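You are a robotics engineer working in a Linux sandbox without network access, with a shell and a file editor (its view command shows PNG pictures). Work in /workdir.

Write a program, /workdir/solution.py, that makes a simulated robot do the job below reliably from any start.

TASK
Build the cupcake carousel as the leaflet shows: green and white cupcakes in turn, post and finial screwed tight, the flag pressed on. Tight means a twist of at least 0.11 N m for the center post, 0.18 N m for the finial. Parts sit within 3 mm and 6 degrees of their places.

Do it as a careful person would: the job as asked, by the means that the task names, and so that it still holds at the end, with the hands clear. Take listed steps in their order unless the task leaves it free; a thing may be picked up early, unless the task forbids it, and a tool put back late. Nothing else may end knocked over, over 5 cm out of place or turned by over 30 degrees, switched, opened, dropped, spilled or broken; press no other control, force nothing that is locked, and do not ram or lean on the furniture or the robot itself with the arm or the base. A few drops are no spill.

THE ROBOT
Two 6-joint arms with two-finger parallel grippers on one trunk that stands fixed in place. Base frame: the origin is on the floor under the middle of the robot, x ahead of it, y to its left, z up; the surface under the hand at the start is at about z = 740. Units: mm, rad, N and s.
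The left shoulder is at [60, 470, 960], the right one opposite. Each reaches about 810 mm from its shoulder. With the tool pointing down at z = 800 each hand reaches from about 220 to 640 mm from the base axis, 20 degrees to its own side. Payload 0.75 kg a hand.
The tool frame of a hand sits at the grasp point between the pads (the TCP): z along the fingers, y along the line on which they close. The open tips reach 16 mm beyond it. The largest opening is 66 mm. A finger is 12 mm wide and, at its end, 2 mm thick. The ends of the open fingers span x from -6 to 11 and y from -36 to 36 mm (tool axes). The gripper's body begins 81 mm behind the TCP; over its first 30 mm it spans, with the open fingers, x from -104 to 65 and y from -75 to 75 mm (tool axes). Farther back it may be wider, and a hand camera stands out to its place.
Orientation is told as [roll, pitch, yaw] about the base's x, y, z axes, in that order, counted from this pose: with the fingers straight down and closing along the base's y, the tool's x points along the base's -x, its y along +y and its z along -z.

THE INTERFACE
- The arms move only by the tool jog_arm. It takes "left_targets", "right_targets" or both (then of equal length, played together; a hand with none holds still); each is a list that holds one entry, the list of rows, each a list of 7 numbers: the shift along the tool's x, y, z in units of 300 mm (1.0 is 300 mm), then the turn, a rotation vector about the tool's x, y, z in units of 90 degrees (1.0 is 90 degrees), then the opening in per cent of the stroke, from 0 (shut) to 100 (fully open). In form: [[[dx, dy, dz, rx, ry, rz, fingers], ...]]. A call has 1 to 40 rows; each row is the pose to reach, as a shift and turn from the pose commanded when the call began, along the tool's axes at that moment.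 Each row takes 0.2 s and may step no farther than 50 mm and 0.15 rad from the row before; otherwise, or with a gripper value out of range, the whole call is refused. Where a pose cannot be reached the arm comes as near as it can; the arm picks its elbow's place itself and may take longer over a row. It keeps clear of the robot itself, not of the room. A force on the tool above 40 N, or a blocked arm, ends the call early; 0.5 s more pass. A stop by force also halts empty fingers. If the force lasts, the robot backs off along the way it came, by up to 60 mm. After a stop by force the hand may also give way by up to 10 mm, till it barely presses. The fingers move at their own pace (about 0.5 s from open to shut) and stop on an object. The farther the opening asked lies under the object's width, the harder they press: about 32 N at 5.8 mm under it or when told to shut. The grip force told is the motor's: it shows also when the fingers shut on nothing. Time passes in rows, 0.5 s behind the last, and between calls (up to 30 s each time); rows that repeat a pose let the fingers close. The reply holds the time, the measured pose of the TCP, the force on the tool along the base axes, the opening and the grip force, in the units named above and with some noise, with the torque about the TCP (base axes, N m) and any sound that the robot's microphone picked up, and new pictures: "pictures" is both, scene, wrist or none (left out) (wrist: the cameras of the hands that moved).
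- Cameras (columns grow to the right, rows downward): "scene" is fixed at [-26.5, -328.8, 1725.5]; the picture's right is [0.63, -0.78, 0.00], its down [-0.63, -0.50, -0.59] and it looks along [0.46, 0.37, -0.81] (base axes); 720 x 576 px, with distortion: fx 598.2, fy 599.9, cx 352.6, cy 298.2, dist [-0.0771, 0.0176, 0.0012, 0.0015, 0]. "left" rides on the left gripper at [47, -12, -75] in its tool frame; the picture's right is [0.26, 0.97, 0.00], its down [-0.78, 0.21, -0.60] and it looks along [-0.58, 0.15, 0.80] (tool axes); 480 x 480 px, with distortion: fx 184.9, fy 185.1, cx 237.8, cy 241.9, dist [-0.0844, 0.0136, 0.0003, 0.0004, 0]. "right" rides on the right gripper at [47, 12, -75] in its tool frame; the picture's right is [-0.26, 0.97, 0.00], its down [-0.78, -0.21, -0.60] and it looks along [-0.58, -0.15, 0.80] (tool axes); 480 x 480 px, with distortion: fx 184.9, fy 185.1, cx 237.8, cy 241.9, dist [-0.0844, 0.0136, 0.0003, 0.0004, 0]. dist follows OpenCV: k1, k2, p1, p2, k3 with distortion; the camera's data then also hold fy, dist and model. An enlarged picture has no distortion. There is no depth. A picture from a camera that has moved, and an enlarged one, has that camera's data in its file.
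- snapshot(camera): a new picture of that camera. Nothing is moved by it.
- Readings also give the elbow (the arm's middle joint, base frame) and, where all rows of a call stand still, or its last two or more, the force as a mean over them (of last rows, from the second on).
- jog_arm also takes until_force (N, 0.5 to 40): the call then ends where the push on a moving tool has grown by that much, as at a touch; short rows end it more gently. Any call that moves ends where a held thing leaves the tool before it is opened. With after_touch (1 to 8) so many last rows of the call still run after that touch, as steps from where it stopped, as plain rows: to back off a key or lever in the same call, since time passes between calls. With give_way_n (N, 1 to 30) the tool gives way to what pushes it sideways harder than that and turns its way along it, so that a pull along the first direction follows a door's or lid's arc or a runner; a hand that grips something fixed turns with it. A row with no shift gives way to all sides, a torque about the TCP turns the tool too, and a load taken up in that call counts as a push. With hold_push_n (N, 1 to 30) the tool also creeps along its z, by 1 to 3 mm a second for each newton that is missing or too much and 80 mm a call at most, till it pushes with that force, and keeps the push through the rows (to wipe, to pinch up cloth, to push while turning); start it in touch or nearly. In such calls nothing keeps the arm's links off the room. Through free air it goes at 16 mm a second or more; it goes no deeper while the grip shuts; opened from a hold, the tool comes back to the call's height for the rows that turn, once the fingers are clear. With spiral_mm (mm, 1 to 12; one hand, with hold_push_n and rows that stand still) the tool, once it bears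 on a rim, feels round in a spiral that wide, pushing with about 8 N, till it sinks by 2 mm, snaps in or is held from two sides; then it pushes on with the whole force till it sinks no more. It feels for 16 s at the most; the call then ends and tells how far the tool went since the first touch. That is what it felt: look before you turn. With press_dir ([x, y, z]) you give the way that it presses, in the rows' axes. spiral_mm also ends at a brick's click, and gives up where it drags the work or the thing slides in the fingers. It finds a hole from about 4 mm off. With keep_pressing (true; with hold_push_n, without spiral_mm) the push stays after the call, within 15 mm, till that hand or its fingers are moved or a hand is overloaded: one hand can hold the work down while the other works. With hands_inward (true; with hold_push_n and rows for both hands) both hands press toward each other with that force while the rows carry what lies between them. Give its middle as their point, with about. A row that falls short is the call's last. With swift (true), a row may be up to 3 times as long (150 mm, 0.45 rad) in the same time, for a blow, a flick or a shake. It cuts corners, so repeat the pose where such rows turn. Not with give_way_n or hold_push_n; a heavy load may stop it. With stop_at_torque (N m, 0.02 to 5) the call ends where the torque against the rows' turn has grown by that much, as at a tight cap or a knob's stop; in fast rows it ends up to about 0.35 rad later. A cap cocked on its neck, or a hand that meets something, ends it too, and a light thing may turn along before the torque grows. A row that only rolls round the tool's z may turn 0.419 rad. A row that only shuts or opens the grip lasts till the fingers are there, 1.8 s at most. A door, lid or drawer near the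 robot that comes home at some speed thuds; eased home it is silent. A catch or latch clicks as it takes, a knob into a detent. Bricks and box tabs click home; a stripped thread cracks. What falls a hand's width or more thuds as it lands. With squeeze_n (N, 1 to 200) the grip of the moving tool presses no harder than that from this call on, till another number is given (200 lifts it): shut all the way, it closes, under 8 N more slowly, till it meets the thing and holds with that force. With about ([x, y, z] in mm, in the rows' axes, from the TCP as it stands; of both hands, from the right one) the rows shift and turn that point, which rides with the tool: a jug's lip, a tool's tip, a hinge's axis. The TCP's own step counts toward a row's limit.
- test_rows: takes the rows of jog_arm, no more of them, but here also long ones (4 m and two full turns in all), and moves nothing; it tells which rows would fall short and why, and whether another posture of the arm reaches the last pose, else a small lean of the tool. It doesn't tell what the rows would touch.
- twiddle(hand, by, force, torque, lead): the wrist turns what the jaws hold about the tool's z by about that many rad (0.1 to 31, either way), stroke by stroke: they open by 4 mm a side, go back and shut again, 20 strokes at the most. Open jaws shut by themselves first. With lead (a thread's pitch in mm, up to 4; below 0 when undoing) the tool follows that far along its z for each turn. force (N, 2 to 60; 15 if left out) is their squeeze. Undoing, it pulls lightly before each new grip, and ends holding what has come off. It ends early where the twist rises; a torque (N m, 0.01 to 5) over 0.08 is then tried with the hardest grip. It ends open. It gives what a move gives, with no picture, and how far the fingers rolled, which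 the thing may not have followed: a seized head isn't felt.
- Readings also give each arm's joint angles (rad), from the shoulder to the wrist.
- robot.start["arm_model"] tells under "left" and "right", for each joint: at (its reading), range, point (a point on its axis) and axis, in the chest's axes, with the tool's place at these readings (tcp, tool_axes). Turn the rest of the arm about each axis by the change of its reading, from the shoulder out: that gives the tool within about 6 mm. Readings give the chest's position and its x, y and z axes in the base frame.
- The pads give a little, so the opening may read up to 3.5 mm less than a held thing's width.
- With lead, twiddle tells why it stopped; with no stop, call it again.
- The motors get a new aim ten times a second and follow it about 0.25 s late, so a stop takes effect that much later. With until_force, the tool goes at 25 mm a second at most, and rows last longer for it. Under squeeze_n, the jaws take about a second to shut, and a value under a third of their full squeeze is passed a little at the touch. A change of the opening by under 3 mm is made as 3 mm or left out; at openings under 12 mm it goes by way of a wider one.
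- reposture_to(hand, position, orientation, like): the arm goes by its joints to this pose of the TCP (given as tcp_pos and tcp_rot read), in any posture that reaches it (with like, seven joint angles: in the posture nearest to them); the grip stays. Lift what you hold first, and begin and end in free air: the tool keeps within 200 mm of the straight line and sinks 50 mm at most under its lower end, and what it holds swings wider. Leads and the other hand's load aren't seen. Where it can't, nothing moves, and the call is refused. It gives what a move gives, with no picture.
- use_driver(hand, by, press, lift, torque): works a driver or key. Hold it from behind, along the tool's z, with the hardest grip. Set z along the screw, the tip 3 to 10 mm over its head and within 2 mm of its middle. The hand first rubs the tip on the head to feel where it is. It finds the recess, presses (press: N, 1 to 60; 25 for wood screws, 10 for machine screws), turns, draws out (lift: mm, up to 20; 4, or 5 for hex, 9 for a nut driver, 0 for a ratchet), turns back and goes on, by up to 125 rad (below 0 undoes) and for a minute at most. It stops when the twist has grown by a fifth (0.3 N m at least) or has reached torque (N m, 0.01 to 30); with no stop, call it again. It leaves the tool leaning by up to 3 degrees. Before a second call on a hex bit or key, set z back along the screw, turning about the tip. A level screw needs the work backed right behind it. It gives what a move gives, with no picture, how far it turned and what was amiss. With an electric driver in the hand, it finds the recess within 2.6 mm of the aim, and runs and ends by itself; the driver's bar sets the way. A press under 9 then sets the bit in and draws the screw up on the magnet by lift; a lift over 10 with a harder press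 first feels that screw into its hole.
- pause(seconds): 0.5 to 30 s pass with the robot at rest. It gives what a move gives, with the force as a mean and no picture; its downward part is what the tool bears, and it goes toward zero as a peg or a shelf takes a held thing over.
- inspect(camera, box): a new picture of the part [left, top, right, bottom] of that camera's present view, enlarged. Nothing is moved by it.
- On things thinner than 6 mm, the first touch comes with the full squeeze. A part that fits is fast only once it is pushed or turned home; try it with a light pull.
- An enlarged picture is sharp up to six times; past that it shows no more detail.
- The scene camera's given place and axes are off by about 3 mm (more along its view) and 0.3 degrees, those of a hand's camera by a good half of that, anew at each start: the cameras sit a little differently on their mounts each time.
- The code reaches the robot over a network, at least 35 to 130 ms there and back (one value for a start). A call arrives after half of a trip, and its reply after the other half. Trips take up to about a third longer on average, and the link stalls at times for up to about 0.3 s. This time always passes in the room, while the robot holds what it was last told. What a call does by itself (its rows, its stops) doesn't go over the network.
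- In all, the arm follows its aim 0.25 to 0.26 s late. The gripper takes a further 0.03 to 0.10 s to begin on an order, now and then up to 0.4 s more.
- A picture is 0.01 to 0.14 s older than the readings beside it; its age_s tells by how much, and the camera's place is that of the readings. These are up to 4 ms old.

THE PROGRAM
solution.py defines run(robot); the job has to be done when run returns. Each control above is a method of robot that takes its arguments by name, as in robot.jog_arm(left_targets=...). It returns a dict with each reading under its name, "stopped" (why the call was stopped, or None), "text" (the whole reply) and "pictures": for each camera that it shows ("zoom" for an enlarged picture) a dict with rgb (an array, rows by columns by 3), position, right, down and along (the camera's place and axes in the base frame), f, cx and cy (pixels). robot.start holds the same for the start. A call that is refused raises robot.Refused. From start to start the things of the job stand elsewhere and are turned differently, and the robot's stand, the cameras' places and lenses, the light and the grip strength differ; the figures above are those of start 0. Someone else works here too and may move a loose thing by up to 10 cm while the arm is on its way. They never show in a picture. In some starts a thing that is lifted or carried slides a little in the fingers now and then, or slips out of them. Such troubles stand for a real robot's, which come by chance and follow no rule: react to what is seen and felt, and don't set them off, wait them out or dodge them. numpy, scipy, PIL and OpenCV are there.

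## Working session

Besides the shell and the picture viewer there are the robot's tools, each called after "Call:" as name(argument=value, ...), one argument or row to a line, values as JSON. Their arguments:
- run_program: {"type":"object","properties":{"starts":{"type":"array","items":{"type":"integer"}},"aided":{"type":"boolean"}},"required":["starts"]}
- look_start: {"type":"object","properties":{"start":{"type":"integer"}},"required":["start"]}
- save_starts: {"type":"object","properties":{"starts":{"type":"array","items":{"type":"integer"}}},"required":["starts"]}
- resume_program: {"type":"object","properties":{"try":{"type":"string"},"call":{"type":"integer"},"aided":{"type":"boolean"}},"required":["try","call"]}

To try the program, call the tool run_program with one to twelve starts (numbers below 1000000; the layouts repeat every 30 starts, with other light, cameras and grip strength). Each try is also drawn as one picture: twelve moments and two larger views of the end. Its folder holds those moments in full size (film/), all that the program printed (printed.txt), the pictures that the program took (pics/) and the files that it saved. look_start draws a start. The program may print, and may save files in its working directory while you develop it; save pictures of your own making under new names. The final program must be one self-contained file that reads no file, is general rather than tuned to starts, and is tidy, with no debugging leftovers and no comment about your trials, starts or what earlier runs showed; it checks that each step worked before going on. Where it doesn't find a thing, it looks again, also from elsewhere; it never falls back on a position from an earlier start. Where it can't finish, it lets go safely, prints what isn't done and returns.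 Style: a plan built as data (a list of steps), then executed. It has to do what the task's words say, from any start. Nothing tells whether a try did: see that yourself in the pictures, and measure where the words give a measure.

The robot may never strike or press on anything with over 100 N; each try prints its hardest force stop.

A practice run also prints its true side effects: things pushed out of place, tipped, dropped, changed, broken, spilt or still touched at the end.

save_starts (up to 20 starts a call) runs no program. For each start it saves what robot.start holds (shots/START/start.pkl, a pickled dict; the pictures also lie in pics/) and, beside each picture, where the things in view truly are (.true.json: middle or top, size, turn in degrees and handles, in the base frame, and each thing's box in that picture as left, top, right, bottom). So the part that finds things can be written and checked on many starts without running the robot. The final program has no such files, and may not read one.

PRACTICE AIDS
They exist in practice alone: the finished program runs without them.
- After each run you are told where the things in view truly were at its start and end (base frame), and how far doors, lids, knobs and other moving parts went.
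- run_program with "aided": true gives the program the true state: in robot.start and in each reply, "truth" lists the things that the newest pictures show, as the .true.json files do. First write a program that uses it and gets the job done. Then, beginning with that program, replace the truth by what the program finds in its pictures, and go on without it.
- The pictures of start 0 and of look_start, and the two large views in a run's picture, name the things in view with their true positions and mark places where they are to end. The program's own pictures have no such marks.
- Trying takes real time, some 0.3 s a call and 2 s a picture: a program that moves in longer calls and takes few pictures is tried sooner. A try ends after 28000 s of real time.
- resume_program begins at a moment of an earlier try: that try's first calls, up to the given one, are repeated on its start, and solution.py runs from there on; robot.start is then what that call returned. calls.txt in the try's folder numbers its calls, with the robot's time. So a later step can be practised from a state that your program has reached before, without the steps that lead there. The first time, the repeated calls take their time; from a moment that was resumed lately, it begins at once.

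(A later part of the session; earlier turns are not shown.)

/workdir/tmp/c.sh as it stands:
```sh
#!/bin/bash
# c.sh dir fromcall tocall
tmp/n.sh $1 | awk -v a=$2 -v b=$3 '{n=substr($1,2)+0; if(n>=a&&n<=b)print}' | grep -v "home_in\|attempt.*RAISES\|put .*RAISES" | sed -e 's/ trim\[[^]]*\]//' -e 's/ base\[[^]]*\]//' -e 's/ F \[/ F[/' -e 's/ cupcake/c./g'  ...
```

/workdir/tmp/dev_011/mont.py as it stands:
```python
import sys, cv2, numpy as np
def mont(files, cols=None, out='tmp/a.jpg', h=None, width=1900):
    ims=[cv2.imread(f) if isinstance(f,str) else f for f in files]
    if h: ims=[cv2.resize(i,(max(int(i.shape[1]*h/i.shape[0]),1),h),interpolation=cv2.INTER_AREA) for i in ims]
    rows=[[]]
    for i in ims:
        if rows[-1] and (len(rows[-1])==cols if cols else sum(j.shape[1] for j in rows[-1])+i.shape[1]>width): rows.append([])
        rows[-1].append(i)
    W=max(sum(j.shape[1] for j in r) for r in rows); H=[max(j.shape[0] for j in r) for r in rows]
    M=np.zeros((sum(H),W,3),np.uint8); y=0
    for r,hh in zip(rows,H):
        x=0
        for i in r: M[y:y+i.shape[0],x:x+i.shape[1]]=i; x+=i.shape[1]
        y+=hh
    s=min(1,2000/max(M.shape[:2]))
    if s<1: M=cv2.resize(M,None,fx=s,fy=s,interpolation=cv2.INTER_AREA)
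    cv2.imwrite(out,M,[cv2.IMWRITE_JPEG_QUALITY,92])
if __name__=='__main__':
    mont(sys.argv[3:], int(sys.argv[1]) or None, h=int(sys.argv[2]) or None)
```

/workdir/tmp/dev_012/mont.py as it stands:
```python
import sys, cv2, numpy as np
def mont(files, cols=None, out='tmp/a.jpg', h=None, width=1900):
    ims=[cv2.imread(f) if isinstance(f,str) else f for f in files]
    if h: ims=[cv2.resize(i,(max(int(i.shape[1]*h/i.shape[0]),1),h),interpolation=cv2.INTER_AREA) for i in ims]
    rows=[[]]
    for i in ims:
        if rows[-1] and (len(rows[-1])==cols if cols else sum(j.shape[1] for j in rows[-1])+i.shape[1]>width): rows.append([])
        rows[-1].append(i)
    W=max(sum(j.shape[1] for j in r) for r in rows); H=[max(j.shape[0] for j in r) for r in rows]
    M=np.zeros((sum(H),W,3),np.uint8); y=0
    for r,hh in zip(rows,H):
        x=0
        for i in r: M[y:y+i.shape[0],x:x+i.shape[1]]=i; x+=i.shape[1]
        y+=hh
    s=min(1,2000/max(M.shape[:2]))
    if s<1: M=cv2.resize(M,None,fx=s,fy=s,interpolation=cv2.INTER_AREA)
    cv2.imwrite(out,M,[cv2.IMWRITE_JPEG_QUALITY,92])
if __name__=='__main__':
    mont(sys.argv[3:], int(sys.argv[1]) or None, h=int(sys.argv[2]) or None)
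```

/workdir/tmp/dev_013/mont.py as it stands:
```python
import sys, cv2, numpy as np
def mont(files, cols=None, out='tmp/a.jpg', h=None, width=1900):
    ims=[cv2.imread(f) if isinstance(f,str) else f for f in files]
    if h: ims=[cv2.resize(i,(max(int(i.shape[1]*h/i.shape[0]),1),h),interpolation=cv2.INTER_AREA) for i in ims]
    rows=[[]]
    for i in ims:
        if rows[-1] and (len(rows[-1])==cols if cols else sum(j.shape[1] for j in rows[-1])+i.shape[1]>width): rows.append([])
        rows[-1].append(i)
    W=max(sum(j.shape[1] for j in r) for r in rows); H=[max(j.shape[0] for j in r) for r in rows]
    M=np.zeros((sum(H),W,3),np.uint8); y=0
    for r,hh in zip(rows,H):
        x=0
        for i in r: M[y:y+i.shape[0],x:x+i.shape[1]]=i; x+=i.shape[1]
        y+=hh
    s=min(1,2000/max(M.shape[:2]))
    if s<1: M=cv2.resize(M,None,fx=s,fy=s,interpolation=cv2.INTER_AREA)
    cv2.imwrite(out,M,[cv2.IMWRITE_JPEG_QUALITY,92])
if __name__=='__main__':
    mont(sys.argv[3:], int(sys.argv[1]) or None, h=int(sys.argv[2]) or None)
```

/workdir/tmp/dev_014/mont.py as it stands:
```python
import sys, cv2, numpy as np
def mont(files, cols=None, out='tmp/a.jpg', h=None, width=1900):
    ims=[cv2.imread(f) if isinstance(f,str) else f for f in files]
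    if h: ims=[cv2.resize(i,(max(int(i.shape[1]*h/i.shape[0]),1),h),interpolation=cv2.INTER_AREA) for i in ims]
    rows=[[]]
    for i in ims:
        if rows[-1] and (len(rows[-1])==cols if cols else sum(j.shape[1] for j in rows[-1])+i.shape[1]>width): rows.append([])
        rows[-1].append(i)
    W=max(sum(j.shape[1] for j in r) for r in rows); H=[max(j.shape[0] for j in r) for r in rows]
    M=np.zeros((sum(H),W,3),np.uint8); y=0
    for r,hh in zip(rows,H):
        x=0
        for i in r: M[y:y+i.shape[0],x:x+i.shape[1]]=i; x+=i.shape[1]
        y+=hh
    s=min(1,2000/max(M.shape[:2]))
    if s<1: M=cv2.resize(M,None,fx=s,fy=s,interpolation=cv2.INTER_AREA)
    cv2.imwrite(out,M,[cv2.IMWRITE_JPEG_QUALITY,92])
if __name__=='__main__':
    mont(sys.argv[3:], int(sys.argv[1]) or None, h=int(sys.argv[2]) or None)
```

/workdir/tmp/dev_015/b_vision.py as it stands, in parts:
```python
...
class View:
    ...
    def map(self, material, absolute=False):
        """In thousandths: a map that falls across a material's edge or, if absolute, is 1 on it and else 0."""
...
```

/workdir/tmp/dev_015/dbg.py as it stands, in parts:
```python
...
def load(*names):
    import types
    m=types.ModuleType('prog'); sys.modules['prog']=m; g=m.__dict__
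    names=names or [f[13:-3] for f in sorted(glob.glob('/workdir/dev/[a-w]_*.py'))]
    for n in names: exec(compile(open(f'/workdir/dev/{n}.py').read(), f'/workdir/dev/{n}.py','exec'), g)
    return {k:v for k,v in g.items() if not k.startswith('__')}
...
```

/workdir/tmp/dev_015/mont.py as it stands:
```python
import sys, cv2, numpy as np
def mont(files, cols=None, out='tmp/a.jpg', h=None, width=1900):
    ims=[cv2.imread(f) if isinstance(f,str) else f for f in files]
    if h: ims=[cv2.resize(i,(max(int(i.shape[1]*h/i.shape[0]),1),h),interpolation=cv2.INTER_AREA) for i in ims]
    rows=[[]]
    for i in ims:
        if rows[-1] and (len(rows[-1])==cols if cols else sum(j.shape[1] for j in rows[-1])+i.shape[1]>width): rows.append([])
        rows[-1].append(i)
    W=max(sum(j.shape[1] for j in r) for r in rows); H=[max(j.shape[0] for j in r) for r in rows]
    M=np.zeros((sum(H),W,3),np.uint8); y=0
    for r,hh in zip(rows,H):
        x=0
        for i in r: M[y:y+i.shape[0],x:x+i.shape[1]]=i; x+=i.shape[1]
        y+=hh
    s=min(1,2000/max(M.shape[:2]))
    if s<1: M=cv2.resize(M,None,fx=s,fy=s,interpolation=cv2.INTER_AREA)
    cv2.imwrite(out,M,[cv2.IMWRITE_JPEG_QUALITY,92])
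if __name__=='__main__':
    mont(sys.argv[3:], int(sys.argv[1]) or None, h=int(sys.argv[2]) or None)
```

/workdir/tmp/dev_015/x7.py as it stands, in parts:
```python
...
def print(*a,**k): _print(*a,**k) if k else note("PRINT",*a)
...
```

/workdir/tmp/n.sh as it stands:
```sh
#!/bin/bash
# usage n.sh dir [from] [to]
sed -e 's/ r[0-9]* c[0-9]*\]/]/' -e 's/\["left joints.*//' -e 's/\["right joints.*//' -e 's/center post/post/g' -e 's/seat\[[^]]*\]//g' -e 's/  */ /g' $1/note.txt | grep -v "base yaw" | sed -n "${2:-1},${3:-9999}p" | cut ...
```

View /workdir/tmp/a.jpg

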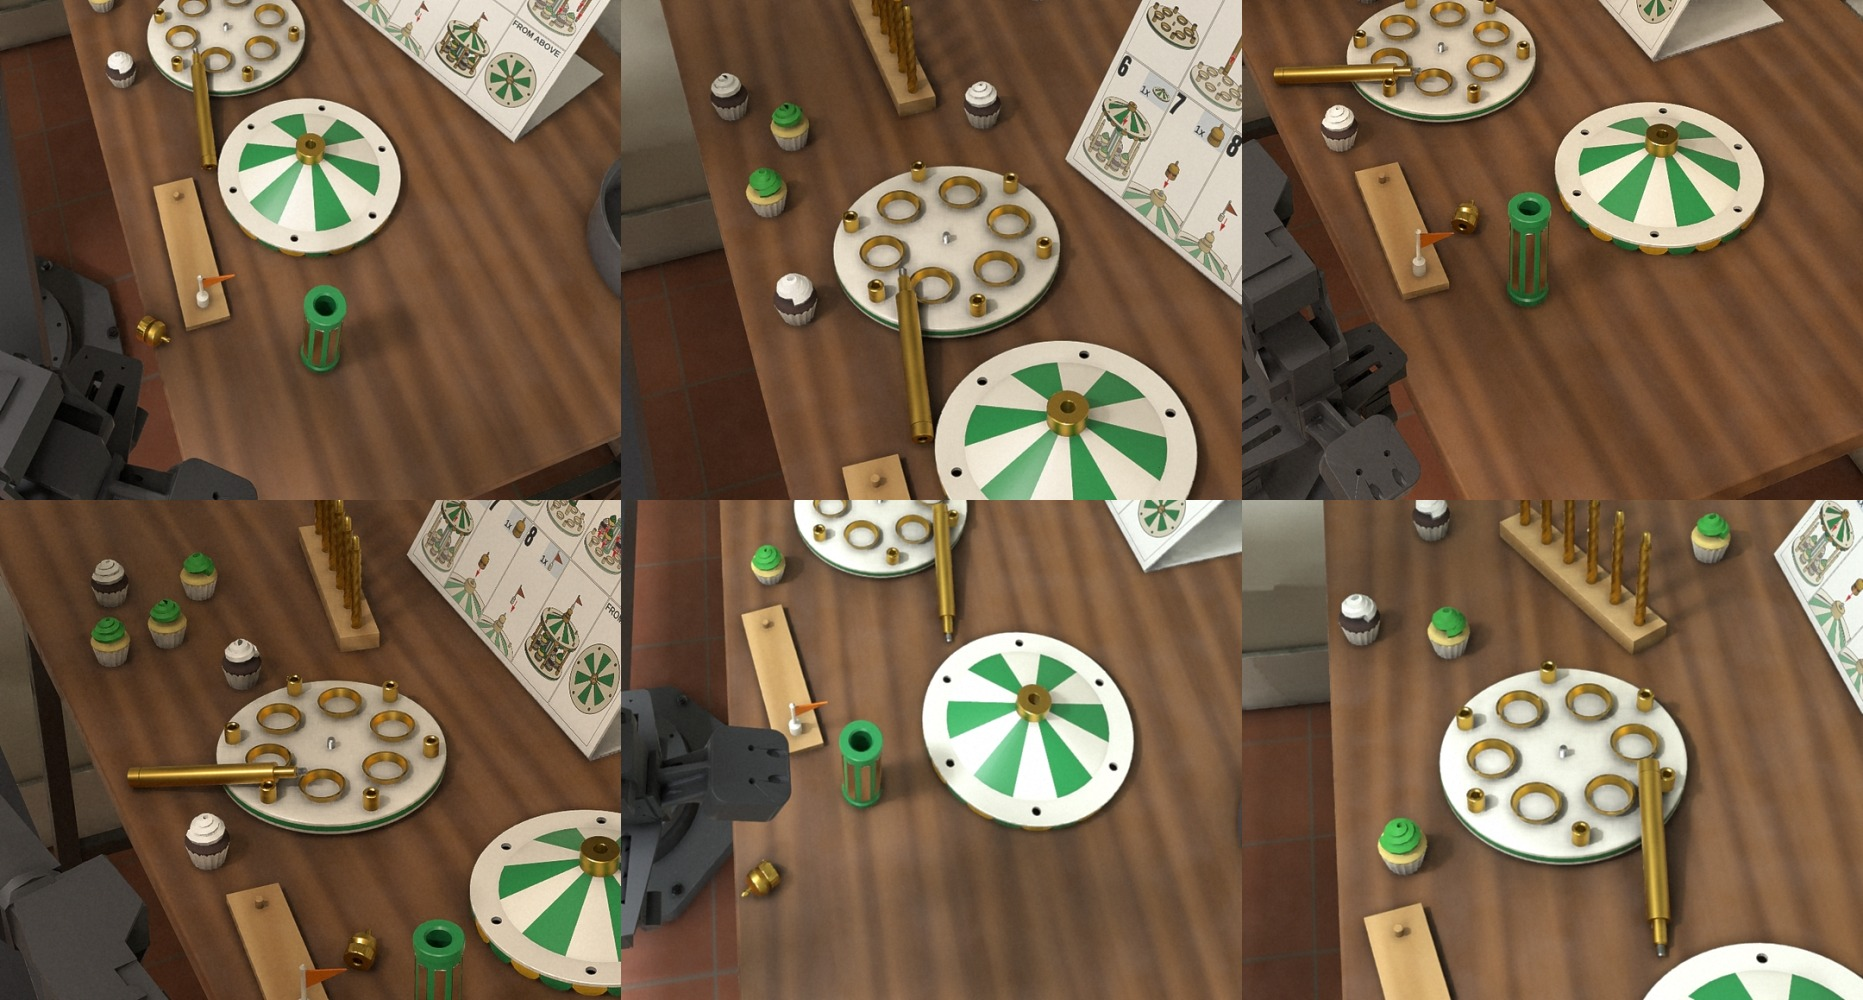

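```bash
cd /workdir; W=190 tmp/c.sh runs/016_start94 64 137 | grep -v "home_in\|placing\|take_stock\|survey"; python3 dev/mont.py 2 400 runs/016_start94/v0075_grip.jpg runs/016_start94/v0106_seat.jpg runs/016_start94/v0115_seat.jpg
```

```text
[64] check_part right post -> 0.74  true r post[-1. -1. 12.] slant0
[66] check_part right post -> 0.79  true r post[-0. -1. 12.] slant0
[68] shut_on right post -> None gap 18.9 force 33.3
[70] check_grip right -> 0.77 grip[ 0.1 -0.3 0. ][-0. 0.2 0. ] gap18.9
[71] DROP post from [ 326. -177. 780.] height 32
[74] PRINT Trying again: dropped on purpose.
[74] >> mend post0 [1]
[75] check_grip right -> 0.48 grip[ 0.1 -0.3 1.1][-0.6 -0.1 0.7] gap18.6
[101] >> attempt post0
[106] check_seat right post 0.80 -> (0.36 0.84) off[28.2 5.4 36.2] tilt[-7.7 -4.7] grip[1.1 0.7 0.3][ 0.8 -6.6 -0.9] gap12.2 mid[514.9 
[107] line err [ 7.3 0.9 20.2] off[13.2 4.8 34.4] tilt[-2.5 -1.7] F[-4.1, -4.4, 4.1]
[111] line err [ 5.2 3.7 24.6] off[10.8 9.3 27.7] tilt[-2.3 -2.4] F[-0.5, -0.8, 11.1]
[112] line err [ 2.6 -3.1 -3.8] off[14. 4.8 28.9] tilt[-2.6 -1.8] F[-2.0, -5.5, -1.7]
[115] check_seat right post 0.80 -> (0.37 0.87) off[11.2 -1.5 21.5] tilt[-2.5 -0. ] grip[7.7 0.3 4.3][ 1.4 -5.1 -1.5] gap9.7 mid[505.4 
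[115] PRINT Trying again: the post slipped out of the fingers.
[115] >> mend post0 [2]
[137] >> attempt post0
[137] choose [1] [6] -> (left post T[ 0. 0. 135.] lean30 ) 
```

```bash
cd /workdir; cat > tmp/track.py <<'E'
import sys,numpy as np; sys.path.insert(0,'tmp'); from lg import load
L=load(sys.argv[1]); name=sys.argv[2]; last=None; a,b=map(int,sys.argv[3:5]) if len(sys.argv)>4 else (0,99999)
for e in L:
    T=e['rep'].get('truth') or []
    c=sorted(tuple(round(x) for x in t['centre']) for t in T if name in t['name'])
    if c and a<=e['n']<=b:
        new=[x for x in c if last is None or min(np.abs(np.subtract(x,y)).max() for y in last)>3]
        if new: print(e['n'],new)
        last=(last or [])+new if name in('pole','cupcake') else c
E
python3 tmp/track.py runs/016_start92 finial | head -20; python3 tmp/track.py runs/016_start92 post | head -30;  echo; python3 tmp/track.py runs/016_start103 finial | head; W=170 tmp/c.sh runs/016_start92 270 345 | grep -v "home_in\|take_stock\|survey" | tail -40
```

```text
0 [(272, -13, 754)]
105 [(216, 29, 745)]
106 [(195, 28, 651)]
107 [(516, 43, 14)]
0 [(330, -188, 842)]
69 [(331, -188, 872)]
72 [(416, -43, 894)]
73 [(417, -42, 852)]
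90 [(444, 4, 845)]
104 [(234, -63, 931)]
105 [(245, 3, 750)]
381 [(246, 3, 777)]
384 [(447, 52, 877)]
388 [(444, 51, 867)]
392 [(445, 51, 861)]
393 [(446, 51, 866)]
399 [(445, 51, 861)]
400 [(445, 51, 865)]
407 [(445, 50, 857)]

0 [(275, -232, 764)]
113 [(279, -228, 764)]
1026 [(277, -230, 793)]
1029 [(288, -212, 807)]
1030 [(13, -262, 53)]
1031 [(-168, -434, 14)]
[286] >> attempt post0
[289] check_part left post True -> 0.34  true d pole[-47. -18. 61.] slant91
[292] check_part left post True -> 0.34  true d pole[-48. -19. 62.] slant93
[295] check_part left post True -> 0.38  true d pole[-48. -18. 62.] slant93
[295] look_closely post RAISES the post is not where it was
[295] PRINT Trying again: the post is not where it was.
[295] >> mend post0 [7]
[316] >> attempt post0
[319] check_part left post True -> 0.29  true upcake[-46. -52. 17.] slant89
[322] check_part left post True -> 0.21  true upcake[-46. -52. 17.] slant89
[325] check_part left post True -> 0.26  true upcake[-46. -52. 17.] slant89
[325] look_closely post RAISES the post is not where it was
[325] PRINT Trying again: the post is not where it was.
[325] >> mend post0 [8]
```

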